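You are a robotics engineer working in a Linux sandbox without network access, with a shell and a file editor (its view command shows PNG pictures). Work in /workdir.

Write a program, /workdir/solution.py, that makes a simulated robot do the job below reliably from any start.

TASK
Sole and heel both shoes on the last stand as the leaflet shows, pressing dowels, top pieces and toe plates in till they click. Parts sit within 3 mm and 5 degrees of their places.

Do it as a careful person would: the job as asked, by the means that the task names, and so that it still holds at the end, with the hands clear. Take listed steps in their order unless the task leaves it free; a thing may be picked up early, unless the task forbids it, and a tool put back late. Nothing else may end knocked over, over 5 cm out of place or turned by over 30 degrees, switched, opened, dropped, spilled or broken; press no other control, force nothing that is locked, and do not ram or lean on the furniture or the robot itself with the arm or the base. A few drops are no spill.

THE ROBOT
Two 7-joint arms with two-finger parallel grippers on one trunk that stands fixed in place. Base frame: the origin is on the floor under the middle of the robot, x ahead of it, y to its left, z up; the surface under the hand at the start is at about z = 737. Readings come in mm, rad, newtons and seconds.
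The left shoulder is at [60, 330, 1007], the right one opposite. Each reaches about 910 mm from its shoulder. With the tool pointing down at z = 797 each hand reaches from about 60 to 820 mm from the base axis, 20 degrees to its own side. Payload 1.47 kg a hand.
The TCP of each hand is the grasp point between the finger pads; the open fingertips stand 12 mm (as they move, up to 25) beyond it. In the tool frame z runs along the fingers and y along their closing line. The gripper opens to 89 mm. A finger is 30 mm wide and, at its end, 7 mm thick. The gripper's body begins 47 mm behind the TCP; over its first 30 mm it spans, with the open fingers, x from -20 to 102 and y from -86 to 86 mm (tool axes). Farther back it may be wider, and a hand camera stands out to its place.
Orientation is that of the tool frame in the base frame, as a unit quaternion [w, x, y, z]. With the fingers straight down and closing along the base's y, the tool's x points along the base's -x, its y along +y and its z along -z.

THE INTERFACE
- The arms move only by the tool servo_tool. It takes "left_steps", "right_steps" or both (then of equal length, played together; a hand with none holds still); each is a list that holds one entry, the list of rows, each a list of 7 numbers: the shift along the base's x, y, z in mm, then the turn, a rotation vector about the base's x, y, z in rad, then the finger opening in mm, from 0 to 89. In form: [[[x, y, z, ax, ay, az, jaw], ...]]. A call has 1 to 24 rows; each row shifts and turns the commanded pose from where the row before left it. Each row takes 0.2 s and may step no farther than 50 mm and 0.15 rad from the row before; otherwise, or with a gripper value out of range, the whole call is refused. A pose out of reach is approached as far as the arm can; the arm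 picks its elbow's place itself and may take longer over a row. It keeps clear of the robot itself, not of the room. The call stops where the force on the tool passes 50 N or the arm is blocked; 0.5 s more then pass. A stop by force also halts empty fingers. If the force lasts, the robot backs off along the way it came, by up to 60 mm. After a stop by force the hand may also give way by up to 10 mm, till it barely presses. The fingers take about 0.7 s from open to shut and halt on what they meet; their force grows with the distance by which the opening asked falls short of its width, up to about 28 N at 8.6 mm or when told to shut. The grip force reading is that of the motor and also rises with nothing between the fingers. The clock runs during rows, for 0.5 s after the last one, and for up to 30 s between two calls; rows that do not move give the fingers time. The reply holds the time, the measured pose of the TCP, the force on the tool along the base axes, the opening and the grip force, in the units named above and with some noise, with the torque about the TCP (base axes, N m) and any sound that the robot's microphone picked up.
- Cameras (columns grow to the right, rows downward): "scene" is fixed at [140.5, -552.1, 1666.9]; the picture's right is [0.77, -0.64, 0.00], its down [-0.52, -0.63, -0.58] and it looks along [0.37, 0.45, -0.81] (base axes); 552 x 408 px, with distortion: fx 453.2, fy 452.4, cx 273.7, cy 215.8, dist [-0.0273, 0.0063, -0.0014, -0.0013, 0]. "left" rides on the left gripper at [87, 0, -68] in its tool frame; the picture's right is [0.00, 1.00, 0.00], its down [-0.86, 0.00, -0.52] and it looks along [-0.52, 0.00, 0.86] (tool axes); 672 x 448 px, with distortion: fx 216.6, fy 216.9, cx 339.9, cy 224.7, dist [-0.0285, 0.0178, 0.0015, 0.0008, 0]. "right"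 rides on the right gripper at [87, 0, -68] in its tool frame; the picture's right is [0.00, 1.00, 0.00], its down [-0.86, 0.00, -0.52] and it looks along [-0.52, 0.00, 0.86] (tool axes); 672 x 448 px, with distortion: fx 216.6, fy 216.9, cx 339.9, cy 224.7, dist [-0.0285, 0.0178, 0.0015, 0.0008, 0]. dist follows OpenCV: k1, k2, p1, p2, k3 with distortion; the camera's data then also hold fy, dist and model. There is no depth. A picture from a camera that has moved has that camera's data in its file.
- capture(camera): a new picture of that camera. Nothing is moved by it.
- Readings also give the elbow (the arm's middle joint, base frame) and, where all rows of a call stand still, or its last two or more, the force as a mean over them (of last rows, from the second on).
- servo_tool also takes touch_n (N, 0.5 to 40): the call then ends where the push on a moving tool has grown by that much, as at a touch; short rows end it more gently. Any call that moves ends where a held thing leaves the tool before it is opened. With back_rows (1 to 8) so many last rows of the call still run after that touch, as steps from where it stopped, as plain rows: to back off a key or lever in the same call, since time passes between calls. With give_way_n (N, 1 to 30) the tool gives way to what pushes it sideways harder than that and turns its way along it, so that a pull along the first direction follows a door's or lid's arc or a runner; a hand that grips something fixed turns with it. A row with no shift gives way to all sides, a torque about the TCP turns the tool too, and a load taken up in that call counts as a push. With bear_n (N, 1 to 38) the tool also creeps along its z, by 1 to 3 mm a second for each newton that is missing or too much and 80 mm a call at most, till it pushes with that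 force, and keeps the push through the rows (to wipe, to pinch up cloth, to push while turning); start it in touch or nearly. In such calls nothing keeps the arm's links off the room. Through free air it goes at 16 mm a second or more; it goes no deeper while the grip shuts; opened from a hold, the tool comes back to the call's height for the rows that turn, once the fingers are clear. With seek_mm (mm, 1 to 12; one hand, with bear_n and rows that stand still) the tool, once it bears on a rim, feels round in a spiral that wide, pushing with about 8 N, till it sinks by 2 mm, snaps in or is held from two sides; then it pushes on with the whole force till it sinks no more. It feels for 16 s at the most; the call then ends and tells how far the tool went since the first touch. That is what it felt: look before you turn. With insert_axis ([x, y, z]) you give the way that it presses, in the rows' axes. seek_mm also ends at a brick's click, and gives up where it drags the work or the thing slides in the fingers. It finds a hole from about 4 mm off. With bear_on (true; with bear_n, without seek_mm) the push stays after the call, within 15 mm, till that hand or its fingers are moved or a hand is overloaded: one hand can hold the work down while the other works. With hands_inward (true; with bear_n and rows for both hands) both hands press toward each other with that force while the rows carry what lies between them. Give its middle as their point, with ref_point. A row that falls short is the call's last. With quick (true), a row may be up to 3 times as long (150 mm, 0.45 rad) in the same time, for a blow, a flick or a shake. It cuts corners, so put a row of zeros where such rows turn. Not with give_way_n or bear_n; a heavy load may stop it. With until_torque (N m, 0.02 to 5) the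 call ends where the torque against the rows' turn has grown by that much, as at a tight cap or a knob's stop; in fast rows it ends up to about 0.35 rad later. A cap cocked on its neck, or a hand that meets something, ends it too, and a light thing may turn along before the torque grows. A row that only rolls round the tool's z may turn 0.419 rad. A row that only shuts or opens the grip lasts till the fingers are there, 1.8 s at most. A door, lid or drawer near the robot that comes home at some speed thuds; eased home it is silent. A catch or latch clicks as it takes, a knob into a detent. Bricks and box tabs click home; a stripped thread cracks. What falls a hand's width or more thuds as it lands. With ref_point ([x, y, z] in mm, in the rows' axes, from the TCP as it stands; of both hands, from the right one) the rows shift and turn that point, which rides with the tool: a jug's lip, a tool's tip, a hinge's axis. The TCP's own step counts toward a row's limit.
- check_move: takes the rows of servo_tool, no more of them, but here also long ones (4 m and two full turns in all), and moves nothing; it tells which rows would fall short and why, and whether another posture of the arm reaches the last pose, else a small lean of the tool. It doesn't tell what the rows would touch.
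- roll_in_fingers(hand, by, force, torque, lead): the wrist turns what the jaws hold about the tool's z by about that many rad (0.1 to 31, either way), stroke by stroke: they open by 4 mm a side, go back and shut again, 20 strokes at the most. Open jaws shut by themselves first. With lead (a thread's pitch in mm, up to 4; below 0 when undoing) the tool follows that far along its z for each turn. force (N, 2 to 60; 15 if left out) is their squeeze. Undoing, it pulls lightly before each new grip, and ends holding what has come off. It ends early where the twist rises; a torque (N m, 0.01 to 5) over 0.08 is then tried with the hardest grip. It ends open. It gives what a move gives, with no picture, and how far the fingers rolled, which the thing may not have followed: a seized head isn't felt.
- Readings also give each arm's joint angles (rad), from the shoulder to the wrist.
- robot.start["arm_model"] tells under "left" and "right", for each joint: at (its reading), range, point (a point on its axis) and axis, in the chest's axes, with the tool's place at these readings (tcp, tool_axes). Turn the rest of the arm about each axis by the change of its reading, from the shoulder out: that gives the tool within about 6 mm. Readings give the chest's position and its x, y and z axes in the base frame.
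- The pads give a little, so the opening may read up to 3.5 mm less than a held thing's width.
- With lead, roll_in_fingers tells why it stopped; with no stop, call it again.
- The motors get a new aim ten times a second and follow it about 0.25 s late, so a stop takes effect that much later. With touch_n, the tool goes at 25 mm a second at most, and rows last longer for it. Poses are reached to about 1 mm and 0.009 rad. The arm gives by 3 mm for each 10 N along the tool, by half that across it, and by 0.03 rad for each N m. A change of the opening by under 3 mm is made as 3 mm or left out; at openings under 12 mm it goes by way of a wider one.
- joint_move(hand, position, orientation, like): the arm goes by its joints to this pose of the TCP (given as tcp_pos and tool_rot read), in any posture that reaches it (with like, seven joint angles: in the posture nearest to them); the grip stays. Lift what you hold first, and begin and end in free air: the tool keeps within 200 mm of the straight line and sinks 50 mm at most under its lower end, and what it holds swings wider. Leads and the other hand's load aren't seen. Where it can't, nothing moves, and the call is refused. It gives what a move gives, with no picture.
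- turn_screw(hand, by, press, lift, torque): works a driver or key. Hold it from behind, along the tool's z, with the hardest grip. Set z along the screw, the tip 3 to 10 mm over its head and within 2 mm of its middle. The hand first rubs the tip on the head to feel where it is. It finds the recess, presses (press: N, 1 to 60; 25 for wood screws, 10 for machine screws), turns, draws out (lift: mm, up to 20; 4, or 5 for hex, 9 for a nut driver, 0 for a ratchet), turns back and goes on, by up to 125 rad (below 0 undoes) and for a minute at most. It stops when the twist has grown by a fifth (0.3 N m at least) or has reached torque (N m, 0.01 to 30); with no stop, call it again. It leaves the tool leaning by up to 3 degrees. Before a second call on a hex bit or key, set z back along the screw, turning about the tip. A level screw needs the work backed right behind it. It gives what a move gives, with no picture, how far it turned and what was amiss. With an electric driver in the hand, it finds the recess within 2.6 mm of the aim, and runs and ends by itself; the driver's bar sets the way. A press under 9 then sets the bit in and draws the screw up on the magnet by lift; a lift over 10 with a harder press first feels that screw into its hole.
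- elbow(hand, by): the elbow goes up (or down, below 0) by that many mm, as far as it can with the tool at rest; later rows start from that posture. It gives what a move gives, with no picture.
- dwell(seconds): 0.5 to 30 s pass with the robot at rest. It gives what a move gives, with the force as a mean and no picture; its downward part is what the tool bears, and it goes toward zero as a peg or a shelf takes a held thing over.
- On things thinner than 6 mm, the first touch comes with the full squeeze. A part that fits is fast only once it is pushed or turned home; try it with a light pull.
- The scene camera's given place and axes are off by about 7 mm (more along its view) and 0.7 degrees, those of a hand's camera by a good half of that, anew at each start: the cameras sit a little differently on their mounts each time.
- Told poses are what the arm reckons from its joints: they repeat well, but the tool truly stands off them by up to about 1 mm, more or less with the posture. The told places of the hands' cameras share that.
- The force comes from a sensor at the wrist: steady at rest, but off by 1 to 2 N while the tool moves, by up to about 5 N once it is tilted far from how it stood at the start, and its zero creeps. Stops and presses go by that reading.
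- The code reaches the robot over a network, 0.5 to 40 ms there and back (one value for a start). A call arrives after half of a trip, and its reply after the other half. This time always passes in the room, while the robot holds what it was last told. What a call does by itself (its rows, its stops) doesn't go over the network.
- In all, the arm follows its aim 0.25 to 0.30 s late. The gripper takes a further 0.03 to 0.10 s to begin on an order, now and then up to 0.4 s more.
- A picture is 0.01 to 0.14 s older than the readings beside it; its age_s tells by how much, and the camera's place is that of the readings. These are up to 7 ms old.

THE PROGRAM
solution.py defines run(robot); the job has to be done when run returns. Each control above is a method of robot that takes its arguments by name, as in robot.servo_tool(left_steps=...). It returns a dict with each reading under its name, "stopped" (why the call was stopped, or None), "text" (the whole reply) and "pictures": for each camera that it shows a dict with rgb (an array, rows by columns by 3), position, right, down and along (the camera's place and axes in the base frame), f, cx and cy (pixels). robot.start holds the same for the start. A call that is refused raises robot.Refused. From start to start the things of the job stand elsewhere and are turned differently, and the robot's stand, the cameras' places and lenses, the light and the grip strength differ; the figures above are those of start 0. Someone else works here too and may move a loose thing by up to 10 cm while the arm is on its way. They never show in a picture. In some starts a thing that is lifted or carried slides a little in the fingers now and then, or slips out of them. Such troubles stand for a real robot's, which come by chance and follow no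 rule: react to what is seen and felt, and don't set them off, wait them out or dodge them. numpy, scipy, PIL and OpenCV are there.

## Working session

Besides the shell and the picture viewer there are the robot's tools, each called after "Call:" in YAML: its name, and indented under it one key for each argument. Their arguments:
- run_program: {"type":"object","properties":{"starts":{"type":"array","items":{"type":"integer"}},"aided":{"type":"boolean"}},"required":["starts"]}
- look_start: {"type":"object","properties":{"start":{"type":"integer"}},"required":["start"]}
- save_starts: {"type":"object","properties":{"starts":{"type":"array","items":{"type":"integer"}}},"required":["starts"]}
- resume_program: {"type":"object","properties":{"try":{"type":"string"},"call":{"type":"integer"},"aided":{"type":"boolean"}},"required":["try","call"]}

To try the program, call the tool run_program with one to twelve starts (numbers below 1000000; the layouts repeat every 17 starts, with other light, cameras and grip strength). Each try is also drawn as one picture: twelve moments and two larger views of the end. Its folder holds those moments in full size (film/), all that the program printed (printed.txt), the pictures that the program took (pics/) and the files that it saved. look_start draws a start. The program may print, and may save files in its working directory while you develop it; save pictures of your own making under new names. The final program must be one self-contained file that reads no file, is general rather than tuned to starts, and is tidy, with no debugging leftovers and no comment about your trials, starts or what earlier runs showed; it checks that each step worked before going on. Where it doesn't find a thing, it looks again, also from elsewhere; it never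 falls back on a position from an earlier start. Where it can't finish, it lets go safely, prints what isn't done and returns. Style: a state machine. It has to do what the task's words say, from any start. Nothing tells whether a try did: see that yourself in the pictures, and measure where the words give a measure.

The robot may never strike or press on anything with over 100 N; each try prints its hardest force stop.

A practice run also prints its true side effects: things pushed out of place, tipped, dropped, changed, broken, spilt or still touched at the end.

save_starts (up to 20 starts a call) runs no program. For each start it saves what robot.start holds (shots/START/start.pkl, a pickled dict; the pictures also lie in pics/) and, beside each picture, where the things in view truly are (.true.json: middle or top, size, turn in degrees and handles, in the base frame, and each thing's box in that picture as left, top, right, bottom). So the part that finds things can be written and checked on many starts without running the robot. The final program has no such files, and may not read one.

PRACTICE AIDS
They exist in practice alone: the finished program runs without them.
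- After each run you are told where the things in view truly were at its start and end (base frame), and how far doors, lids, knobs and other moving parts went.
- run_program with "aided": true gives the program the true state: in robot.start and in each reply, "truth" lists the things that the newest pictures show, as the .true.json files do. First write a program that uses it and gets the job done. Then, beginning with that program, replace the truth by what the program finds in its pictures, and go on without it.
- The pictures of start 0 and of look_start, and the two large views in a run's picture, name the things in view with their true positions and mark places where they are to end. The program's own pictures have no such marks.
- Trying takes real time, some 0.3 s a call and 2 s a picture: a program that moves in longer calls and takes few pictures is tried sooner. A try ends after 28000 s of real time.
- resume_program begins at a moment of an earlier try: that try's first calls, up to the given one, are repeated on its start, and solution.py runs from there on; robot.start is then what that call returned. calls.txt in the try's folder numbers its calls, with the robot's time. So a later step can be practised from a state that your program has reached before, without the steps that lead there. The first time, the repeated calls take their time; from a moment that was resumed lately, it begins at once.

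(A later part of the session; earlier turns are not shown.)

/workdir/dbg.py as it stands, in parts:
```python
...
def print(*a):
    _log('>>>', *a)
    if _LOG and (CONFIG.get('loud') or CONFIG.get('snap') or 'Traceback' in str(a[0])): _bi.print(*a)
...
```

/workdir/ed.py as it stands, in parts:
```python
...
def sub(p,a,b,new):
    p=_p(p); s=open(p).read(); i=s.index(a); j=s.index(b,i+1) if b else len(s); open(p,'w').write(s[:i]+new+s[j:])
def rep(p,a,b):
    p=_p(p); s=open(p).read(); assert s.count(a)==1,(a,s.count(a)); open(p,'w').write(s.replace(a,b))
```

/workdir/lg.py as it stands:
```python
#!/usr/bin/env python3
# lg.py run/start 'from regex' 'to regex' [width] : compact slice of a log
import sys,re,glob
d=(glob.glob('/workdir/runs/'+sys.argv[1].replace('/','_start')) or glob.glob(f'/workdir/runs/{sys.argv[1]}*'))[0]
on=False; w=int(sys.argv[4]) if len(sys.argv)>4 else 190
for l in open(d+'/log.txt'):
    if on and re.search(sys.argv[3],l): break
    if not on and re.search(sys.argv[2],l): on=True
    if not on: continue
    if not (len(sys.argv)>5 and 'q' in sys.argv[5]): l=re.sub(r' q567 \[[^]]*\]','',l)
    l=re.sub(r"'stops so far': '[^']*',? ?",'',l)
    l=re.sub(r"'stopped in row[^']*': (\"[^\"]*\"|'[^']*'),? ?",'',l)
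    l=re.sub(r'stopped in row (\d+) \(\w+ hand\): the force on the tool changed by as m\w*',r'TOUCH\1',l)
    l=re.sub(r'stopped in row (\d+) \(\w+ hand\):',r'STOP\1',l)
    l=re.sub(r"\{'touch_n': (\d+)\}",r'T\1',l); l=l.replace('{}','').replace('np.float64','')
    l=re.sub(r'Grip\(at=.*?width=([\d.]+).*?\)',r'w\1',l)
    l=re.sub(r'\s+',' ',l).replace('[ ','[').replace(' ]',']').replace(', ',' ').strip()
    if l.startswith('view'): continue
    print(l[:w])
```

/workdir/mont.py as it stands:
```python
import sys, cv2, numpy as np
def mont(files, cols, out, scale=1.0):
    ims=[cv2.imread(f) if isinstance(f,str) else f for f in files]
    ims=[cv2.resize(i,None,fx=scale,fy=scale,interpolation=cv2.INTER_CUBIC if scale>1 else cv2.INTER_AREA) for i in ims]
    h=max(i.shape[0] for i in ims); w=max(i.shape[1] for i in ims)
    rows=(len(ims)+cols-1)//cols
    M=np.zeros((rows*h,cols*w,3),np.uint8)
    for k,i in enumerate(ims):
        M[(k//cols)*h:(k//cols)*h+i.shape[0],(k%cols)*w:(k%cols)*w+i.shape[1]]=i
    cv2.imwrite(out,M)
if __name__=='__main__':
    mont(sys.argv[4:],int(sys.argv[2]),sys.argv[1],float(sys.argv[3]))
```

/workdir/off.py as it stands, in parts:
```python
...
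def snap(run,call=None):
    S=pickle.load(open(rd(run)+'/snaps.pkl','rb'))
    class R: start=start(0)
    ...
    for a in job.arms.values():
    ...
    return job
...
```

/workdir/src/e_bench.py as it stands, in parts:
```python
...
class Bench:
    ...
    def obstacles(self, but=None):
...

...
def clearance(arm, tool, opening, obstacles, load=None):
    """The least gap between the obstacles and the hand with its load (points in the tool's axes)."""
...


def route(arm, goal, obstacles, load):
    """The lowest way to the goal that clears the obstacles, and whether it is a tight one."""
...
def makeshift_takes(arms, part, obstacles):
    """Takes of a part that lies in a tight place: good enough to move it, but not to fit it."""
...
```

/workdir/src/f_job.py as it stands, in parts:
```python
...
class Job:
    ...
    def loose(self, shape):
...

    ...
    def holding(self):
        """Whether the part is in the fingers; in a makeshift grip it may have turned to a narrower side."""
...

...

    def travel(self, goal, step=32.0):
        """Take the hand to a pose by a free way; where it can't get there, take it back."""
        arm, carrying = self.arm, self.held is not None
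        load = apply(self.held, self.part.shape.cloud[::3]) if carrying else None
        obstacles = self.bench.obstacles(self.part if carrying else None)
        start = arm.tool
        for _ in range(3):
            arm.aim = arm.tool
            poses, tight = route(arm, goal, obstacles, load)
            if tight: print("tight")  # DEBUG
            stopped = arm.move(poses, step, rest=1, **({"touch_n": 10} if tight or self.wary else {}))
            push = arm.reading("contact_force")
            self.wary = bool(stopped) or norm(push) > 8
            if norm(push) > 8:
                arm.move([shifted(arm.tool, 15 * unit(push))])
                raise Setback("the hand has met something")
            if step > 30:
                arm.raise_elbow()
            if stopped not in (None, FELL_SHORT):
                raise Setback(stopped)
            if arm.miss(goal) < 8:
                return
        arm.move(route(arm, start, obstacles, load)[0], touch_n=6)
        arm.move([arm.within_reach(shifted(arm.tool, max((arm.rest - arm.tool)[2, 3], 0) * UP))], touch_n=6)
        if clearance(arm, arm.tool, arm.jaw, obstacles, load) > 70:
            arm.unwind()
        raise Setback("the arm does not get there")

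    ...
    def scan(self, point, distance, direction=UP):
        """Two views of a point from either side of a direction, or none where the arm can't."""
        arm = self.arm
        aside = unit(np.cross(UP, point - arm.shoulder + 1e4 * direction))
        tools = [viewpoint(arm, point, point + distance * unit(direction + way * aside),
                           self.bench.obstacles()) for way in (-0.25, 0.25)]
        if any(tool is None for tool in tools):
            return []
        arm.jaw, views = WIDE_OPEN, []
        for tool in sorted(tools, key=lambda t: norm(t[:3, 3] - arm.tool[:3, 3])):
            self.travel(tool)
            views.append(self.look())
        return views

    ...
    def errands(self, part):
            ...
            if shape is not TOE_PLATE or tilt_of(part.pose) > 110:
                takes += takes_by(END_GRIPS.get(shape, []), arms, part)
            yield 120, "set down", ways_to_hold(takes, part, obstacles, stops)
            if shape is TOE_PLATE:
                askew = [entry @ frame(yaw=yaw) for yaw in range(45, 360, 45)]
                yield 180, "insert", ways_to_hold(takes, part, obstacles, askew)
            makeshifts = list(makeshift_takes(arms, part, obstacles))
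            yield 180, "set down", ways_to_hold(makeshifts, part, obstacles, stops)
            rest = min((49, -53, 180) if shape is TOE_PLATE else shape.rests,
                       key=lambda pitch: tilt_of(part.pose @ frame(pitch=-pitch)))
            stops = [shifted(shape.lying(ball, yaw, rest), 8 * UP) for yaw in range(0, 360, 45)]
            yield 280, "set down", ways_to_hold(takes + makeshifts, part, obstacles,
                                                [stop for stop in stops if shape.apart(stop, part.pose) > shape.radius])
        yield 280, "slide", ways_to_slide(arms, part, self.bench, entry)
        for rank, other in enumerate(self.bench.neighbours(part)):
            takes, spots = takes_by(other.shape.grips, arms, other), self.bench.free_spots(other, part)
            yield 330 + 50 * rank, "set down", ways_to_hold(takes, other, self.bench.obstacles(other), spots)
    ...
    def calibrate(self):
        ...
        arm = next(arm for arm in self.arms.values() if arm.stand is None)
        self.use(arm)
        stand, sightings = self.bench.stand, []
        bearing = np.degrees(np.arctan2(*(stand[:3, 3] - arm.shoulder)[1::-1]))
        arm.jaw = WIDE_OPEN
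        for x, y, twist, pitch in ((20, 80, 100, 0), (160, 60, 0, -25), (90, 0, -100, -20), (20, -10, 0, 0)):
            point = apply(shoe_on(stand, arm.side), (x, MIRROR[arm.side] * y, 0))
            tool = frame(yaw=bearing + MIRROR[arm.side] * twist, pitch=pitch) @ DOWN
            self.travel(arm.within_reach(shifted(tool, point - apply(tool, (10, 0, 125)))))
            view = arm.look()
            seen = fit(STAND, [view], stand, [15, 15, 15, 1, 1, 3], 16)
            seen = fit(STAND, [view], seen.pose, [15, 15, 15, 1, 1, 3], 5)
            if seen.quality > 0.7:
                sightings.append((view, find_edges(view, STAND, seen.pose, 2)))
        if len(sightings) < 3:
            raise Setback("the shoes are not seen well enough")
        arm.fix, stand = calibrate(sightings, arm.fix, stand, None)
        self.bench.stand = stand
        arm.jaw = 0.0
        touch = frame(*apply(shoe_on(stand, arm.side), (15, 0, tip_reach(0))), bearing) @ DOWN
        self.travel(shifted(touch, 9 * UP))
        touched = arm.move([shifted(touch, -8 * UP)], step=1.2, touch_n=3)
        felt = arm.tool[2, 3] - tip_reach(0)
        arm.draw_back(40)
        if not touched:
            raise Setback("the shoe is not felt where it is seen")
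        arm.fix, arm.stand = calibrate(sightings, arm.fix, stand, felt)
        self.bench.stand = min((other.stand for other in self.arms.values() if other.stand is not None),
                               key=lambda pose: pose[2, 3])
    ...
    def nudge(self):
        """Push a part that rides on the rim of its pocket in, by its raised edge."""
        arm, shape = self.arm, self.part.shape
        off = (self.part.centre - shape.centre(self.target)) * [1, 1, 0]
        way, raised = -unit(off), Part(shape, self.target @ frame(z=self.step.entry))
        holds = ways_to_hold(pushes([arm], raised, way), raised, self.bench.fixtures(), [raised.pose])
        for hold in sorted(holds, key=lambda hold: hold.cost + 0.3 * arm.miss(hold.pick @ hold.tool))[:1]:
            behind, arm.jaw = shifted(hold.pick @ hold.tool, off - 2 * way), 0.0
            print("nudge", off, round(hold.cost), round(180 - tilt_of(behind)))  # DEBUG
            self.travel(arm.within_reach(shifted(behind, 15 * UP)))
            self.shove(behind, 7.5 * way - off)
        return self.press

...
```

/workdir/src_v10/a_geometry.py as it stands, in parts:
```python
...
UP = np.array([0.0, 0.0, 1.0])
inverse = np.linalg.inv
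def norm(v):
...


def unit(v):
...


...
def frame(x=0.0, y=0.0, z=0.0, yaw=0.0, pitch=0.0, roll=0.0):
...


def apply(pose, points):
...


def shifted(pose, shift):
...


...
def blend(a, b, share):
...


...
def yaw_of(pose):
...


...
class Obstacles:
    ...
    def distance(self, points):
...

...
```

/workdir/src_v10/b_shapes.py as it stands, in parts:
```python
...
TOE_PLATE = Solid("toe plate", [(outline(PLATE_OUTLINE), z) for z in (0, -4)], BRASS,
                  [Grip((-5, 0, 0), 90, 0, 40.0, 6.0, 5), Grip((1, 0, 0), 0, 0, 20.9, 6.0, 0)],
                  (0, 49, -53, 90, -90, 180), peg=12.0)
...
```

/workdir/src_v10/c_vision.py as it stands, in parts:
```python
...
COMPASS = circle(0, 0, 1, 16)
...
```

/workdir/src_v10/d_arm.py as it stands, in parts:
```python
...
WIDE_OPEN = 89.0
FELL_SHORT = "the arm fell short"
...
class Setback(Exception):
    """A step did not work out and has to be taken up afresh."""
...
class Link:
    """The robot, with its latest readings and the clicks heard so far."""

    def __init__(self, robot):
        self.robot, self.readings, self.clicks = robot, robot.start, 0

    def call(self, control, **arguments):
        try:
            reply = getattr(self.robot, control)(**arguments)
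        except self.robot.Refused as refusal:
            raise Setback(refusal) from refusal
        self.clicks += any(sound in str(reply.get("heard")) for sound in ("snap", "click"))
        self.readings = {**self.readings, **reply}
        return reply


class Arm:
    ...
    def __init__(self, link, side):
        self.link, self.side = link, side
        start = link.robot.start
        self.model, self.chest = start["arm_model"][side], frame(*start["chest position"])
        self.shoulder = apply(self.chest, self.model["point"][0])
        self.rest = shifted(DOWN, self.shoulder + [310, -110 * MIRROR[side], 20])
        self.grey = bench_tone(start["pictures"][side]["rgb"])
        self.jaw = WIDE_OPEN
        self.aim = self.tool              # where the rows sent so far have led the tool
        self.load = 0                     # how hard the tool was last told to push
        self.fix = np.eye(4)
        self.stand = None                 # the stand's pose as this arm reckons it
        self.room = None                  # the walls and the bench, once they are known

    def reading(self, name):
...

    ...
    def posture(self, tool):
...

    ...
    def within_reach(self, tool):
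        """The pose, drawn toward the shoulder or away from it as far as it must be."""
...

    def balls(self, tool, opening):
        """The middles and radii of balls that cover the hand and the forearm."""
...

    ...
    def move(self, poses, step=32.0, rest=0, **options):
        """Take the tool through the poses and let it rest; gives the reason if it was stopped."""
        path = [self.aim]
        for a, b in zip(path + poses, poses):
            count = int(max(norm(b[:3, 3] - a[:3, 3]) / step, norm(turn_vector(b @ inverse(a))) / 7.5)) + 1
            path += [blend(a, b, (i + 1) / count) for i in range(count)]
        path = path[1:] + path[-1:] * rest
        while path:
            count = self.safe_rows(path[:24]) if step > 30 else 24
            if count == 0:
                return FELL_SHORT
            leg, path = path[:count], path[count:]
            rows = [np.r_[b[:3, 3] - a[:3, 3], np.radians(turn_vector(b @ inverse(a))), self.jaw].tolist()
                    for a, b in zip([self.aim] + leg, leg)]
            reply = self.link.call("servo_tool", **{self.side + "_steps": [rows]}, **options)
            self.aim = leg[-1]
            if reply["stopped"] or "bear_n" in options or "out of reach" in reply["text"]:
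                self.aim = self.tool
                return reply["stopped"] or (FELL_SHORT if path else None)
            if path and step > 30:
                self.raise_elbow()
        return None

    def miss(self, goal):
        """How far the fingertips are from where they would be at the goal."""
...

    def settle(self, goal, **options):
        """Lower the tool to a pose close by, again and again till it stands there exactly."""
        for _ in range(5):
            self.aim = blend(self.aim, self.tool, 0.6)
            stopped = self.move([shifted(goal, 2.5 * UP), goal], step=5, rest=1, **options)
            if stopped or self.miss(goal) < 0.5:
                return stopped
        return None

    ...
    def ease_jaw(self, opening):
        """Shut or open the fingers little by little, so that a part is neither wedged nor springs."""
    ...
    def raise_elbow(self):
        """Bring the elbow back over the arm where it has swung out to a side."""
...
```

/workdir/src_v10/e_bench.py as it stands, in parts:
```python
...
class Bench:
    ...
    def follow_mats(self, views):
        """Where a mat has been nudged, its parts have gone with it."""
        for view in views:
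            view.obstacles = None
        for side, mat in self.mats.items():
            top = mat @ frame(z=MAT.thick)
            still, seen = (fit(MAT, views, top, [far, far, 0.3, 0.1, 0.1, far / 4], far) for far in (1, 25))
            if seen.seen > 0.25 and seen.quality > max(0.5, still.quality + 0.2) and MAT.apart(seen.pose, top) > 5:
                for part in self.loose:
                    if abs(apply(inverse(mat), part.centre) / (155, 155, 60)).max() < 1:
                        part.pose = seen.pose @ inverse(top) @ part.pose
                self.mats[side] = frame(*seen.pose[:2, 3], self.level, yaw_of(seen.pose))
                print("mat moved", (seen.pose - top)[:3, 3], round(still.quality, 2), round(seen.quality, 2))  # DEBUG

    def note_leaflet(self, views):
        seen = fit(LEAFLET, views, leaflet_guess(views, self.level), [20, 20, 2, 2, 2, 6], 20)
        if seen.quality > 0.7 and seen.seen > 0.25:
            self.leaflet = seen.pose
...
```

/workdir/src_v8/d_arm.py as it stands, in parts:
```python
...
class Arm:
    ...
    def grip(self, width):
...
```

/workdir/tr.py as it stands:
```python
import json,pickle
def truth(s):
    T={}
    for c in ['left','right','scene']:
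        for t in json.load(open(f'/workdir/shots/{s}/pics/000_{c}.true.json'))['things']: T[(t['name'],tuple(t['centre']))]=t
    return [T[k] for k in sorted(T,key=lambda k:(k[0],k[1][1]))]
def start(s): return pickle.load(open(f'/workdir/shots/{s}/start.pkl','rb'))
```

```bash
cd /workdir && cat t74.py; cat > t82.py <<'E'
from off import *
job=snap('053/74',509); b=job.bench; S=b.stand; arm=job.arms['left']
part=job.loose(TOE_PLATE)[0]; obs=b.obstacles(part)
def near(tool,op):
    m,r=arm.balls(tool,op); d=obs.distance(m)-r; i=np.argsort(d)[:3]
    return [(round(float(d[k]),1),apply(inverse(tool),m[k]).round().tolist(),apply(inverse(S),m[k]).round().tolist()) for k in i]
old=part.pose
T=list(makeshift_takes([arm],part,obs))
new=frame(818.14,99.37,754.3,81.6)
for t in T:
    print('old plan',round(t.grip.cost),round(t.grip.width),ps(old@t.tool))
    for nm,p in (('old',old),('new',new)):
        g=p@t.tool; pre=arm.within_reach(g@frame(z=-20))
        print(' ',nm,'grip',round(arm.posture(g).stretch),near(g,t.grip.width+13)); print(' ',nm,'pre ',pre[:3,3],round(arm.posture(pre).stretch),near(pre,t.grip.width+13))
    tt=(new@t.tool).copy(); tt[:3,3]=[808.8,100.3,791.9]; print('  touch',near(tt,52.8))
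part.pose=new
for t in makeshift_takes([arm],part,obs):
    g=new@t.tool; pre=arm.within_reach(g@frame(z=-20))
    print('new plan',round(t.grip.cost),round(t.grip.width),ps(g)); print('   ',near(g,t.grip.width+13)); print('   ',near(pre,t.grip.width+13))
E
python3 t82.py; for r in 034/23 051/57; do ./lg.py $r '== plan .1[89]' 'zzzz' 170 2>/dev/null| grep -A14 'plan left cost [12][0-9][0-9]' | head -22; done
```

```text
from off import *
job=snap('051/62',707); S=job.bench.stand
part=job.loose(job.step.shape)[0]
print(ps(job.bench.leaflet), apply(inverse(job.bench.leaflet),part.centre))
for dz in (0,1.5):
    p=Part(part.shape,shifted(part.pose,dz*UP)); ob=job.bench.obstacles(part)
    print('gap',ob.distance(apply(p.pose,p.shape.cloud)+3*UP).min())
    T=list(makeshift_takes([job.arms['right']],p,ob))
    for t in T: 
        tool=p.pose@t.tool
        print(dz,round(t.grip.cost),round(t.grip.width),ps(tool),[round(clearance(t.arm,shifted(tool,2.5*UP),j,ob),1) for j in (t.grip.width,t.grip.width+6,t.grip.width+13)])
>>> old plan 25 39 [814.2   99.55 770.05] yaw 101.5 tilt 156.8
>>>   old grip 643 [(1.1, [15.0, -33.0, 23.0], [239.0, -32.0, -123.0]), (1.9, [13.0, -32.0, 21.0], [241.0, -33.0, -121.0]), (2.1, [0.0, -0.0, -150.0], [240.0, 19.0, 45.0])]
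>>>   old pre  [809.74 106.05 788.43] 637 [(-6.5, [86.0, -8.0, -84.0], [233.0, 82.0, -30.0]), (-0.1, [55.0, 0.0, -108.0], [239.0, 63.0, 5.0]), (0.3, [0.0, -10.0, -125.0], [231.0, 16.0, 39.0])]
>>>   new grip 643 [(2.1, [55.0, -0.0, -108.0], [241.0, 51.0, -11.0]), (2.5, [0.0, -24.0, -72.0], [231.0, -16.0, -27.0]), (3.9, [15.0, -33.0, 23.0], [239.0, -36.0, -121.0])]
>>>   new pre  [809.23 101.8  791.16] 637 [(-10.1, [86.0, -8.0, -84.0], [231.0, 77.0, -27.0]), (-2.5, [-5.0, -53.0, -59.0], [201.0, -23.0, -22.0]), (-2.5, [-9.0, -64.0, -42.0], [195.0, -34.0, -38.0])]
>>>   touch [(-11.0, [86.0, -8.0, -84.0], [230.0, 76.0, -26.0]), (-4.5, [-5.0, -54.0, -60.0], [200.0, -24.0, -22.0]), (-4.1, [-9.0, -64.0, -43.0], [194.0, -36.0, -37.0])]
>>> old plan 47 40 [814.54  95.11 771.06] yaw -83.8 tilt 154.0
>>>   old grip 643 [(-0.7, [0.0, 0.0, -150.0], [241.0, 23.0, 43.0]), (0.8, [86.0, 8.0, -84.0], [247.0, -83.0, 18.0]), (0.8, [-43.0, 6.0, -108.0], [243.0, 45.0, -13.0])]
>>>   old pre  [810.17 102.7  789.04] 637 [(-4.0, [-43.0, 6.0, -108.0], [239.0, 53.0, 5.0]), (-2.9, [0.0, 10.0, -125.0], [233.0, 20.0, 37.0]), (-0.4, [-43.0, 6.0, -92.0], [242.0, 47.0, -9.0])]
>>>   new grip 643 [(1.4, [-43.0, 6.0, -108.0], [241.0, 41.0, -10.0]), (1.5, [86.0, 8.0, -84.0], [246.0, -87.0, 21.0]), (3.0, [0.0, 0.0, -150.0], [240.0, 19.0, 46.0])]
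>>>   new pre  [809.69  98.46 791.77] 637 [(-5.3, [-43.0, 6.0, -108.0], [237.0, 48.0, 8.0]), (-0.7, [9.0, 64.0, -43.0], [194.0, -30.0, -39.0]), (-0.1, [-43.0, 6.0, -92.0], [240.0, 42.0, -6.0])]
>>>   touch [(-6.3, [-43.0, 6.0, -108.0], [237.0, 50.0, 8.0]), (-1.6, [-43.0, 6.0, -92.0], [240.0, 44.0, -6.0]), (-0.7, [0.0, 10.0, -125.0], [230.0, 18.0, 40.0])]
>>> old plan 38 40 [814.13  96.9  769.  ] yaw -81.0 tilt 159.1
>>>   old grip 644 [(-0.6, [-15.0, 34.0, 22.0], [240.0, -31.0, -125.0]), (0.1, [-13.0, 32.0, 20.0], [241.0, -32.0, -122.0]), (0.7, [-15.0, 27.0, 22.0], [246.0, -30.0, -124.0])]
>>>   old pre  [809.37 102.21 787.69] 637 [(-5.7, [-43.0, 6.0, -108.0], [233.0, 42.0, 12.0]), (-0.2, [5.0, 54.0, -60.0], [200.0, -23.0, -27.0]), (-0.0, [-43.0, 6.0, -92.0], [236.0, 37.0, -3.0])]
>>>   new grip 644 [(-2.6, [0.0, 24.0, -72.0], [229.0, -22.0, -28.0]), (0.4, [0.0, 16.0, -98.0], [231.0, -13.0, -2.0]), (2.1, [-15.0, 34.0, 22.0], [239.0, -36.0, -122.0])]
>>>   new pre  [808.9   97.96 790.42] 637 [(-4.7, [17.0, 38.0, -54.0], [216.0, -39.0, -23.0]), (-4.4, [5.0, 54.0, -60.0], [199.0, -28.0, -25.0]), (-4.2, [-43.0, 6.0, -108.0], [231.0, 37.0, 15.0])]
>>>   touch [(-5.4, [-43.0, 6.0, -108.0], [231.0, 40.0, 16.0]), (-4.9, [5.0, 53.0, -60.0], [199.0, -26.0, -23.0]), (-4.7, [17.0, 38.0, -54.0], [216.0, -37.0, -22.0])]
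>>> old plan 24 39 [814.58  98.9  769.9 ] yaw 102.7 tilt 156.3
>>>   old grip 643 [(1.2, [15.0, -33.0, 23.0], [239.0, -33.0, -123.0]), (1.5, [0.0, 0.0, -150.0], [240.0, 20.0, 45.0]), (2.0, [13.0, -32.0, 21.0], [241.0, -34.0, -121.0])]
>>>   old pre  [810.11 105.57 788.22] 637 [(-6.1, [86.0, -8.0, -84.0], [231.0, 81.0, -31.0]), (-0.8, [55.0, 0.0, -108.0], [238.0, 63.0, 4.0]), (-0.0, [0.0, -10.0, -125.0], [232.0, 16.0, 39.0])]
>>>   new grip 643 [(1.3, [55.0, 0.0, -108.0], [240.0, 51.0, -12.0]), (2.3, [-0.0, -24.0, -72.0], [231.0, -16.0, -27.0]), (3.9, [15.0, -33.0, 23.0], [239.0, -38.0, -121.0])]
>>>   new pre  [809.61 101.33 790.95] 637 [(-9.6, [86.0, -8.0, -84.0], [229.0, 77.0, -28.0]), (-2.8, [-5.0, -53.0, -59.0], [202.0, -24.0, -22.0]), (-2.6, [55.0, -0.0, -108.0], [236.0, 58.0, 7.0])]
>>>   touch [(-10.8, [86.0, -8.0, -84.0], [229.0, 76.0, -27.0]), (-4.8, [-5.0, -54.0, -60.0], [200.0, -25.0, -21.0]), (-4.1, [-9.0, -64.0, -43.0], [194.0, -37.0, -37.0])]
>>> old plan 50 40 [814.22  97.14 770.55] yaw -83.9 tilt 154.7
>>>   old grip 643 [(-0.7, [-0.0, 0.0, -150.0], [241.0, 23.0, 44.0]), (0.5, [-0.0, 10.0, -125.0], [236.0, 13.0, 19.0]), (0.5, [86.0, 8.0, -84.0], [246.0, -82.0, 17.0])]
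>>>   old pre  [809.88 104.5  788.63] 637 [(-4.0, [-43.0, 6.0, -108.0], [239.0, 54.0, 6.0]), (-3.1, [-0.0, 10.0, -125.0], [232.0, 20.0, 38.0]), (-0.6, [-43.0, 6.0, -92.0], [242.0, 48.0, -9.0])]
>>>   new grip 643 [(0.8, [-43.0, 6.0, -108.0], [241.0, 42.0, -9.0]), (1.1, [86.0, 8.0, -84.0], [246.0, -86.0, 19.0]), (2.9, [0.0, -0.0, -150.0], [240.0, 19.0, 46.0])]
>>>   new pre  [809.38 100.26 791.37] 637 [(-5.4, [-43.0, 6.0, -108.0], [237.0, 49.0, 9.0]), (-0.6, [-43.0, 6.0, -92.0], [240.0, 43.0, -6.0]), (0.5, [9.0, 64.0, -43.0], [193.0, -29.0, -39.0])]
>>>   touch [(-6.0, [-43.0, 6.0, -108.0], [237.0, 49.0, 9.0]), (-1.1, [-43.0, 6.0, -92.0], [240.0, 43.0, -5.0]), (0.1, [9.0, 64.0, -43.0], [193.0, -29.0, -39.0])]
>>> new plan 17 40 [813.32  98.65 769.99] yaw 101.4 tilt 157.2
>>>     [(1.2, [15.0, -33.0, 22.0], [238.0, -32.0, -123.0]), (2.0, [13.0, -32.0, 20.0], [239.0, -33.0, -121.0]), (2.2, [15.0, -26.0, 22.0], [245.0, -31.0, -122.0])]
>>>     [(-7.7, [86.0, -8.0, -84.0], [232.0, 81.0, -29.0]), (-0.8, [55.0, 0.0, -108.0], [238.0, 61.0, 6.0]), (0.6, [-9.0, -64.0, -43.0], [194.0, -30.0, -41.0])]
>>> new plan 51 40 [813.87  90.08 772.79] yaw -83.2 tilt 154.3
>>>     [(0.4, [86.0, 8.0, -84.0], [243.0, -90.0, 18.0]), (0.4, [-43.0, 6.0, -108.0], [237.0, 38.0, -10.0]), (1.3, [0.0, 24.0, -72.0], [229.0, -17.0, -29.0])]
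>>>     [(-7.8, [-43.0, 6.0, -108.0], [233.0, 45.0, 8.0]), (-1.6, [17.0, 38.0, -54.0], [215.0, -34.0, -24.0]), (-1.3, [-43.0, 6.0, -92.0], [237.0, 39.0, -7.0])]
>>> new plan 17 40 [813.03  99.96 769.93] yaw 101.5 tilt 157.3
>>>     [(1.2, [15.0, -34.0, 22.0], [238.0, -31.0, -123.0]), (2.0, [13.0, -32.0, 20.0], [239.0, -32.0, -121.0]), (2.2, [15.0, -27.0, 22.0], [244.0, -30.0, -122.0])]
>>>     [(-7.8, [86.0, -8.0, -84.0], [232.0, 82.0, -29.0]), (-0.7, [55.0, 0.0, -108.0], [238.0, 62.0, 6.0]), (0.6, [0.0, -10.0, -125.0], [231.0, 15.0, 40.0])]
>>> new plan 62 40 [813.43  90.5  774.03] yaw -83.2 tilt 154.4
>>>     [(-0.3, [86.0, 8.0, -84.0], [243.0, -90.0, 19.0]), (-0.2, [-43.0, 6.0, -108.0], [237.0, 38.0, -9.0]), (0.6, [0.0, 24.0, -72.0], [228.0, -17.0, -28.0])]
>>>     [(-8.5, [-43.0, 6.0, -108.0], [232.0, 45.0, 9.0]), (-2.3, [17.0, 38.0, -54.0], [214.0, -34.0, -23.0]), (-1.9, [-43.0, 6.0, -92.0], [236.0, 39.0, -5.0])]
>>> new plan 96 36 [815.38  96.83 769.82] yaw -55.4 tilt 158.4
>>>     [(-3.8, [-43.0, 6.0, -108.0], [222.0, 29.0, -8.0]), (-3.0, [0.0, 24.0, -72.0], [234.0, -26.0, -27.0]), (-1.6, [-43.0, -6.0, -108.0], [232.0, 35.0, -8.0])]
>>>     [(-11.1, [-43.0, 6.0, -108.0], [218.0, 35.0, 10.0]), (-10.7, [5.0, 52.0, -59.0], [211.0, -41.0, -19.0]), (-8.5, [-43.0, -6.0, -108.0], [228.0, 41.0, 11.0])]
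plan left cost 128 w40.0 (False 0 -16 0) pick [574.35 622.95 773.17] yaw -22.7 tilt 164.0 put [754.87 60.52 908.82] yaw 5.3 tilt 164.0
>>> HOLD l 128 40 (0 0 -16 0)
#477 t872 l 11 [71.25 145.44 -114.76] j53 -> [441.0 475.7 907.5] F [-0.7 -0.2 -0.4] o 52.7 g 0.0 E-6/28/335
#478 t874 l 10 [58.29 118.99 -93.9] j53 -> [500.0 594.1 814.2] F [-0.1 -1.1 0.5] o 53.3 g 0.1 E10/42/406
fit toe plate v[85] q0.93 s1.00 [577.55 621.5 749.3] yaw -22.7 tilt 0.7 d [-0.86 0.23 -2.5] [-0.6 0.22 -0.06]
#480 t877 l 7 [68.57 31.67 -24.31] j53 -> [568.1 626.7 789.8] F [-0.3 -0.9 0.0] o 53.3 g 0.1 E14/54/481
fit toe plate v[85 86] q0.95 s1.00 [577.14 621.4 750.63] yaw -22.1 tilt 8.3 d [-0.19 -0.24 1.5] [-4.52 -6.74 0.49]
fit toe plate v[85 86] q0.90 s1.00 [577.24 621.18 749.75] yaw -23.0 tilt 0.0 d [-0.12 -0.06 -1.05] [-0.02 -0. -0.73]
== grasp [18] toe plate right call 481 real 892
#482 t878 l 6 [4.9 -3.42 -18.71] j53 T5 -> [572.8 623.0 770.8] F [-0.3 -0.6 0.0] o 52.7 g 0.1 E14/54/481
#483 t880 l 3 [0.23 -0.06 0.19] j53 T5 -> [573.3 622.3 771.3] F [-0.7 -1.0 -0.3] o 53.3 g 0.2 E15/55/480
#484 t881 l 3 [-0.07 0.36 -0.11] j53 T5 -> [572.5 623.1 770.6] F [-0.1 -0.6 -0.2] o 52.7 g 0.0 E15/57/480
#485 t882 l 3 [0.41 -0.12 0.31] j53 T5 -> [572.9 622.9 771.5] F [-0.4 -0.8 0.5] o 52.7 g 0.1 E15/57/480
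#486 t884 l 5 [0. 0. 0.] j28 -> [573.0 623.1 771.8] F [0.2 -0.6 0.4] o 40.0 g 28.0 E15/57/481
#487 t885 l 4 [-0.19 0.19 30.68] j28 -> [573.2 622.3 802.6] F [-0.1 -0.8 -0.7] o 40.0 g 28.0 E15/56/481
--
plan left cost 220 w39.70868792380372 (False 0 0 0) pick [813.65 98.9 765.7] yaw 98.1 tilt 157.8 put [544.38 153.21 919.58] yaw -106.1 tilt 114.0
>>> HOLD l 220 40 (0 0 0 0) via set down
#516 t976 l 13 [16.44 -4.43 0.] j53 -> [799.4 143.1 912.4] F [-0.3 -0.9 -0.6] o 52.7 g 0.0 E17/27/620
#517 t977 l elbow {'hand': 'left' 'by': 9.963751064097778} -> [799.4 143.5 912.3] F [-0.4 -1.2 -0.6] o 52.7 g 0.1 E16/28/619
#518 t980 l 12 [16.62 -4.37 -72.81] j53 -> [816.0 139.5 839.2] F [-0.7 -0.5 -0.3] o 52.4 g 0.0 E23/24/637
#519 t982 l elbow {'hand': 'left' 'by': 11.270377886527513} -> [816.0 139.6 839.3] F [-0.8 -0.6 -0.4] o 52.4 g 0.1 E23/24/637
plan left cost 128 w40.0 (False 0 -16 0) pick [573.64 623.68 784.09] yaw -22.9 tilt 164.0 put [754.14 61.81 920.11] yaw 5.6 tilt 164.0
>>> HOLD l 128 40 (0 0 -16 0)
#464 t889 l 17 [128.82 154.77 -203.23] j53 -> [498.9 596.8 824.4] F [1.1 -0.4 0.3] o 53.1 g 0.0 E12/50/409
fit toe plate v[83] q0.94 s1.00 [577.26 622.06 760.57] yaw -22.6 tilt 0.6 d [-0.44 0.08 -2.15] [-0.52 0.26 0.31]
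#466 t891 l 7 [69.4 29.45 -23.22] j53 -> [568.9 625.7 801.1] F [0.9 -0.8 0.2] o 53.1 g 0.1 E17/65/480
fit toe plate v[83 84] q0.93 s1.00 [576.79 621.52 762.07] yaw -22.1 tilt 7.2 d [-0.26 -0.66 1.64] [-3.49 -6.26 0.4]
fit toe plate v[83 84] q0.91 s1.00 [576.93 621.35 761.24] yaw -22.7 tilt 0.0 d [-0.07 -0.04 -0.97] [-0.01 -0. -0.46]
== grasp [18] toe plate right call 467 real 904
#468 t893 l 6 [4.21 -2.87 -18.51] j53 T5 -> [573.2 623.2 782.1] F [0.7 -0.6 0.2] o 53.1 g 0.0 E19/70/480
#469 t894 l 3 [-0.2 -0.09 0.31] j53 T5 -> [573.1 623.2 782.7] F [0.6 -0.3 0.4] o 53.1 g 0.1 E18/69/480
#470 t897 l 8 [0. 0. 0.] j28 -> [573.0 622.9 782.9] F [0.8 -0.4 0.7] o 40.0 g 27.5 E18/69/479
#471 t898 l 5 [0.13 -0.15 30.28] j28 -> [572.6 622.8 813.0] F [0.9 -1.0 0.2] o 40.0 g 27.7 E18/68/480
== carry [18] toe plate right call 471 real 909
#472 t904 l 24 [109.09 -336.93 129.9] j28 -> [683.0 286.3 943.4] F [0.9 -0.4 0.2] o 40.0 g 27.0 E15/52/509
#473 t908 l 15 [72.73 -224.62 0.] j28 -> [755.9 61.3 943.1] F [0.7 -1.1 -0.1] o 40.0 g 26.9 E29/38/631
--
plan left cost 178 w39.4767787635916 (False 0 0 0) pick [814.63 96.96 776.31] yaw 101.9 tilt 156.1 put [691.39 177.15 927.9] yaw 70.5 tilt 156.1
>>> HOLD l 178 39 (0 0 0 0) via set down
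#491 t954 l 13 [23.17 59.85 2.78] j89 -> [787.1 122.5 928.7] F [0.7 -0.4 0.3] o 89.0 g 0.1 E6/9/626
#493 t956 l 7 [-5.23 29.54 -6.68] j89 -> [781.2 151.7 922.1] F [0.9 -0.6 0.5] o 89.0 g 0.1 E8/18/587
fit toe plate v[88 89] q0.97 s1.00 [818.33 99.18 761.23] yaw 81.4 tilt 0.1 d [-0.15 -3.34 3.38] [0.12 -0.01 -0.4]
>>> tight
```

```bash
cd /workdir && grep -l "pop" runs/0[3-5]*/log.txt | while read f; do echo $f $(grep -c "pop" $f); done; grep -ho "'heard': [^}]*" runs/05[13]*/log.txt | sed 's/[0-9.]\+//g' | sort | uniq -c | sort -rn | head; grep -n "TOE_PLATE = " -A8 src/b_shapes.py; grep -n "arm.jaw" src/f_job.py; cat >> t82.py <<'E'
print('---')
for t in makeshift_takes([arm],part,obs):
    g=new@t.tool
    P=[arm.within_reach(g@frame(x,y,-20)) for x,y in np.r_[[(0,0)],4*COMPASS[::2],8*COMPASS[::2]]]
    c=[clearance(arm,p,t.grip.width+13,obs) for p in P]; k=np.argmax(c)
    print(round(yaw_of(g)),np.round(c,1),(P[k]-g)[:3,3],[round(clearance(arm,blend(g,P[k],s),t.grip.width+13,obs),1) for s in (0,.25,.5,.75,1)])
E
python3 t82.py | sed -n '/---/,$p'
```

```text
runs/038_start12/log.txt 2
runs/053_start74/log.txt 1
     87 'heard': 'snap', 'stops so far': ', the hardest at  N'
     72 'heard': 'snap'
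     14 'heard': 'snap', 'stops so far': ', the hardest at  N', 'stopped in row  (left hand)': 'the force on the tool passed its limit at  N (the readings are from after the stop); the commanded pose is now the measured one'
      7 'heard': 'snap', 'stops so far': ', the hardest at  N', 'stopped in row  (right hand)': 'the force on the tool passed its limit at  N (the readings are from after the stop); the commanded pose is now the measured one'
      2 'heard': 'thud', 'stops so far': ', the hardest at  N', 'stopped in row  (right hand)': 'the held thing left the tool; the commanded pose is now the measured one'
      1 'heard': 'thud', 'stops so far': ', the hardest at  N', 'stopped in row  (left hand)': 'the held thing left the tool; the commanded pose is now the measured one'
      1 'heard': 'thud', 'stopped in row  (right hand)': 'the held thing left the tool; the commanded pose is now the measured one'
      1 'heard': 'thud', 'stopped in row  (left hand)': 'the held thing left the tool; the commanded pose is now the measured one'
      1 'heard': 'pop', 'stops so far': ', the hardest at  N'
258:TOE_PLATE = Solid("toe plate", [(outline(PLATE_OUTLINE), z) for z in (0, -4)], BRASS,
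259-                  [Grip((-5, 0, 0), 90, 0, 40.0, 6.0, 5), Grip((1, 0, 0), 0, 0, 20.9, 6.0, 0)],
260-                  (0, 49, -53, 90, -90, 180), peg=12.0)
261-# Grips for a part of which only one end, or the pin, can be reached.
262-END_GRIPS = {SHANK: [Grip((x, 0, 0), 90, 0, 14.5, 3.8, x) for x in (28, 39)],
263-             DOWEL: [Grip((4, 0, z), 90, 90, 8.0, 8.3, z) for z in (0, 21, 28)],
264-             TOE_PLATE: [Grip((0, 0, -12), yaw, 0, 5.0, 9.0, 20) for yaw in range(0, 180, 45)]}
265-# The stand is bolted down in a corner.  From its foot: the bench, two walls, the end of the bench
266-# where the polish is kept, and the stand's plate with its bolts and flanges.
140:        if clearance(arm, arm.tool, arm.jaw, obstacles, load) > 70:
164:        arm.jaw, views = WIDE_OPEN, []
288:        arm.jaw = WIDE_OPEN
302:        arm.jaw = 0.0
378:            arm.jaw = hold.opening
383:            arm.jaw = hold.opening
541:            behind, arm.jaw = shifted(hold.pick @ hold.tool, off - 2 * way), 0.0
559:        arm.jaw = spread
583:        arm.jaw = hold.opening
>>> ---
>>> 101 [ -7.7  -6.   -5.2  -5.6  -6.9  -8.7  -9.6  -9.   -7.5  -5.8  -2.2  -5.2  -8.   -9.5 -11.   -9.1  -6.9] [-0.04 12.97 17.2 ] [np.float64(1.2), np.float64(1.6), np.float64(0.0), np.float64(-0.8), np.float64(-2.2)]
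>>> -83 [ -7.8  -5.3  -7.7 -10.4 -11.5  -9.6  -6.7  -4.6  -4.2  -8.   -7.9 -12.4 -15.1 -10.1  -4.5  -1.2  -3.2] [ 2.69  8.64 19.55] [np.float64(0.4), np.float64(-0.4), np.float64(-0.9), np.float64(-1.2), np.float64(-1.2)]
>>> 102 [ -7.8  -5.7  -5.   -5.6  -7.1  -8.9  -9.7  -9.1  -7.4  -6.3  -1.9  -5.   -8.2  -9.7 -11.2  -9.2  -6.8] [ 0.   12.96 17.21] [np.float64(1.2), np.float64(0.7), np.float64(-0.8), np.float64(-1.4), np.float64(-1.9)]
>>> -83 [ -8.5  -6.1  -8.1 -10.9 -12.2 -10.4  -7.5  -5.5  -4.9  -9.2  -8.6 -13.3 -15.8 -11.   -5.4  -2.   -4.1] [ 2.6   8.55 19.6 ] [np.float64(-0.3), np.float64(-1.1), np.float64(-1.7), np.float64(-2.0), np.float64(-2.0)]
>>> -55 [-11.1 -12.2 -11.6 -10.6 -13.5 -14.8 -12.6  -9.8 -11.3 -13.3 -12.6 -11.3 -15.2 -17.9 -15.1 -11.  -11.6] [-1.56  7.89 18.74] [np.float64(-3.8), np.float64(-5.5), np.float64(-7.1), np.float64(-8.5), np.float64(-9.8)]
```

```bash
cd /workdir && grep -nE "^==|pop" runs/038_start12/log.txt | grep -B2 pop | cut -c1-220;  grep -B3 "pop" runs/053_start74/log.txt | cut -c1-220; grep -h -A12 "== press .1[6-9]" runs/05[13]*/log.txt | grep -E "^== press|before|pressed" | awk '/== press/{n=$4} /before/{b=$3} /pressed/{print n,b,$3,$4,$5}' | sort | awk '{s[$1]=s[$1]" "$2"/"$5} END{for(k in s) print k,s[k]}'
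```

```text
2596:== inspect [16] top piece left call 1279 real 6198
2603:== press [16] top piece left call 1280 real 6199
2610:   #1285 t3368 r 2 [ 5.04  4.11 32.2 ] j0  -> [399.9, -53.3, 935.5] F [1.6, -1.0, -0.3] o 0.0 g 20.4 q567 [  9.  -4.  30. 126.   2.  58. -48.] E2/10/405  {'heard': 'pop', 'stops so far': '2, the hardest at 52 N'}
--
2960:== carry [19] toe plate left call 1471 real 6661
2961:== set_down [19] toe plate left call 1471 real 6661
2967:   #1477 t3793 r 19 [  0.   0. -28.] j0 {'touch_n': 4} -> [542.9, -67.2, 913.6] F [2.2, -1.0, -0.2] o 40.0 g 27.2 q567 [  1.  21.  32. 103. -12.  60.   8.] E-12/44/498 stopped in row 14 (right hand): the force on th
  plan left cost 206 w39.57957081655741 (False, 0, 0, 0) pick [814.13  96.9  769.  ] yaw -81.0 tilt 159.1 put [693.06 195.27 919.26] yaw -45.5 tilt 116.3
>>> HOLD l 206 40 (0, 0, 0, 0) via set down
>>> tight
   #528 t1134 l 12 [-20.64  22.25 131.6 ] j89 {'touch_n': 10} -> [788.6, 122.8, 923.0] F [0.6, 0.7, -1.4] o 88.8 g 0.1 q567 [  9.  51.   9.  56.   3.  56. -50.] E-8/13/623  {'heard': 'pop', 'stops so far': '1, the hardes
top  0.9/-0.7 0.9/-0.9 1.1/-0.7 1.1/-1.7 1.1/-0.8 1.2/-0.3 1.2/-0.5 1.2/-0.5 1.2/-1.5 1.2/-0.5 1.2/-0.6 1.2/-0.7 1.3/-0.2 1.3/-0.1 1.3/-0.2 1.3/-0.2 1.3/-0.4 1.3/-1.1 1.3/-1.3 1.4/-0.0 1.4/-0.1 1.4/-0.3 1.4/0.1 1.4/-0.5 1.4/-0.6 1.5/-0.1 1.5/-0.1 1.5/-0.1 1.5/-0.1 1.5/-0.2 1.5/-0.4 1.5/-0.4 1.5/0.1 1.5/-2.3 1.6/-0.1 1.6/-0.2 1.6/-1.0 1.6/0.0 1.6/-0.4 1.7/0.1 1.7/-0.3 1.8/0.1 1.9/0.0 2.8/0.0
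toe  0.9/-0.4 1.0/-0.5 1.1/-1.0 1.1/0.1 1.1/-0.2 1.2/0.2 1.2/-0.6 1.2/0.1 1.2/-0.2 1.3/-0.0 1.3/-0.1 1.3/-0.2 1.3/-0.6 1.3/-0.3 1.4/-0.0 1.4/-0.2 1.4/0.0 1.5/-0.6 1.5/-0.8 1.5/0.0 1.5/0.2 1.5/0.4 1.5/-0.1 1.5/-0.6 1.5/-1.6 1.5/0.1 1.5/0.1 1.6/-0.7 1.6/-0.9 1.6/0.2 1.6/-1.8 1.6/0.3 1.6/0.5 1.7/-0.6 1.8/0.4 1.8/0.6 1.9/0.8 2.2/0.3 2.2/0.8 2.2/1.1 2.5/0.5
```

```bash
cd /workdir && cat > e2.py <<'E'
from ed import *
# sounds
rep('d','''    """The robot, with its latest readings and the clicks heard so far."""''','''    """The robot, with its latest readings and the clicks and pops heard so far."""''')
rep('d','self.robot, self.readings, self.clicks = robot, robot.start, 0','self.robot, self.readings, self.clicks, self.pops = robot, robot.start, 0, 0')
rep('d','''        self.readings = {**self.readings, **reply}''','''        self.pops += "pop" in str(reply.get("heard"))
        self.readings = {**self.readings, **reply}''')
# trail
rep('d','''        self.load = 0                     # how hard''','''        self.trail = [self.aim]           # the poses along the last call's rows
        self.load = 0                     # how hard''')
rep('d','''            leg, path = path[:count], path[count:]
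''','''            self.trail, path = [self.aim] + path[:count], path[count:]
''')
rep('d','for a, b in zip([self.aim] + leg, leg)]','for a, b in zip(self.trail, self.trail[1:])]')
rep('d','self.aim = leg[-1]','self.aim = self.trail[-1]')
rep('d','''    def settle(self, goal''','''    def back_off(self):
        """Go a little way back along the last call's rows, and away from what still pushes on the hand."""
        passed = self.trail[:max(np.argmin([self.miss(pose) for pose in self.trail]), 1)]
        self.move(passed[:-3:-1], step=10, touch_n=10)
        push = self.reading("contact_force")
        if norm(push) > 8:
            self.move([self.within_reach(shifted(self.tool, 15 * unit(push)))])

    def settle(self, goal''')
sub('f','    def travel(self','        arm.move(route(arm, start','''    def travel(self, goal, jaw=None, step=32.0):
        """Take the hand to a pose by a free way, and open it where there is room; failing that, take it back."""
        arm, carrying = self.arm, self.held is not None
        load = apply(self.held, self.part.shape.cloud[::3]) if carrying else None
        obstacles = self.bench.obstacles(self.part if carrying else None)
        start, jaw = arm.tool, arm.jaw if jaw is None else jaw
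        if jaw < arm.jaw or clearance(arm, start, jaw, obstacles) > 5:
            arm.jaw = jaw
        for _ in range(3):
            arm.aim = arm.tool
            poses, tight = route(arm, goal, obstacles, load)
            if tight: print("tight")  # DEBUG
            stopped = arm.move(poses, step, rest=1, **({"touch_n": 10} if tight or self.wary else {}))
            pushed, barred = norm(arm.reading("contact_force")) > 8, stopped not in (None, FELL_SHORT)
            self.wary = bool(stopped) or pushed
            if pushed or barred and carrying == self.holding():
                arm.back_off()
                raise Setback("the hand has met something")
            if step > 30:
                arm.raise_elbow()
            if barred:
                raise Setback(stopped)
            if arm.miss(goal) < 8:
                return arm.ease_jaw(jaw) if arm.jaw != jaw else None
''')
rep('f','''        arm.jaw, views = WIDE_OPEN, []
''','''        views = []
''')
rep('f','''            self.travel(tool)
''','''            self.travel(tool, WIDE_OPEN)
''')
rep('f','''        arm.jaw = WIDE_OPEN
''','')
rep('f','apply(tool, (10, 0, 125)))))','apply(tool, (10, 0, 125)))), WIDE_OPEN)')
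rep('f','''        arm.jaw = 0.0
''','')
rep('f','self.travel(shifted(touch, 9 * UP))','self.travel(shifted(touch, 9 * UP), 0.0)')
rep('f','''            arm.jaw = hold.opening
            self.travel(beside)
''','''            self.travel(beside, hold.opening)
''')
rep('f','''            arm.jaw = hold.opening
            self.travel(arm.within_reach(seen.pose @ hold.tool @ frame(z=-hold.grip.bite - 14)), step=14)
''','''            part.pose = seen.pose
            planned, real = (room_for(hold, pose, obstacles) for pose in (hold.pick, seen.pose))
            if real < min(planned - 1.5, -2):
                self.hold = None
                raise Setback(f"the {part.shape.name} has less room than it seemed to")
            self.travel(standoff(hold, seen.pose, obstacles), hold.opening, step=14)
''')
rep('f','behind, arm.jaw = shifted(hold.pick @ hold.tool, off - 2 * way), 0.0','behind = shifted(hold.pick @ hold.tool, off - 2 * way)')
rep('f','self.travel(arm.within_reach(shifted(behind, 15 * UP)))','self.travel(arm.within_reach(shifted(behind, 15 * UP)), 0.0)')
rep('f','(49, -53, 180) if shape','(0, 49, -53, 180) if shape')
E
python3 e2.py; grep -n "gap = min(clearance" src/e_bench.py
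```

```text
344:        gap = min(clearance(arm, shifted(tool, 2.5 * UP), min(line[1] + more, WIDE_OPEN), obstacles)
374:            gap = min(clearance(arm, shifted(pose @ tool, 2.5 * UP), jaw, obstacles) for jaw in (opening, grip.width))
```

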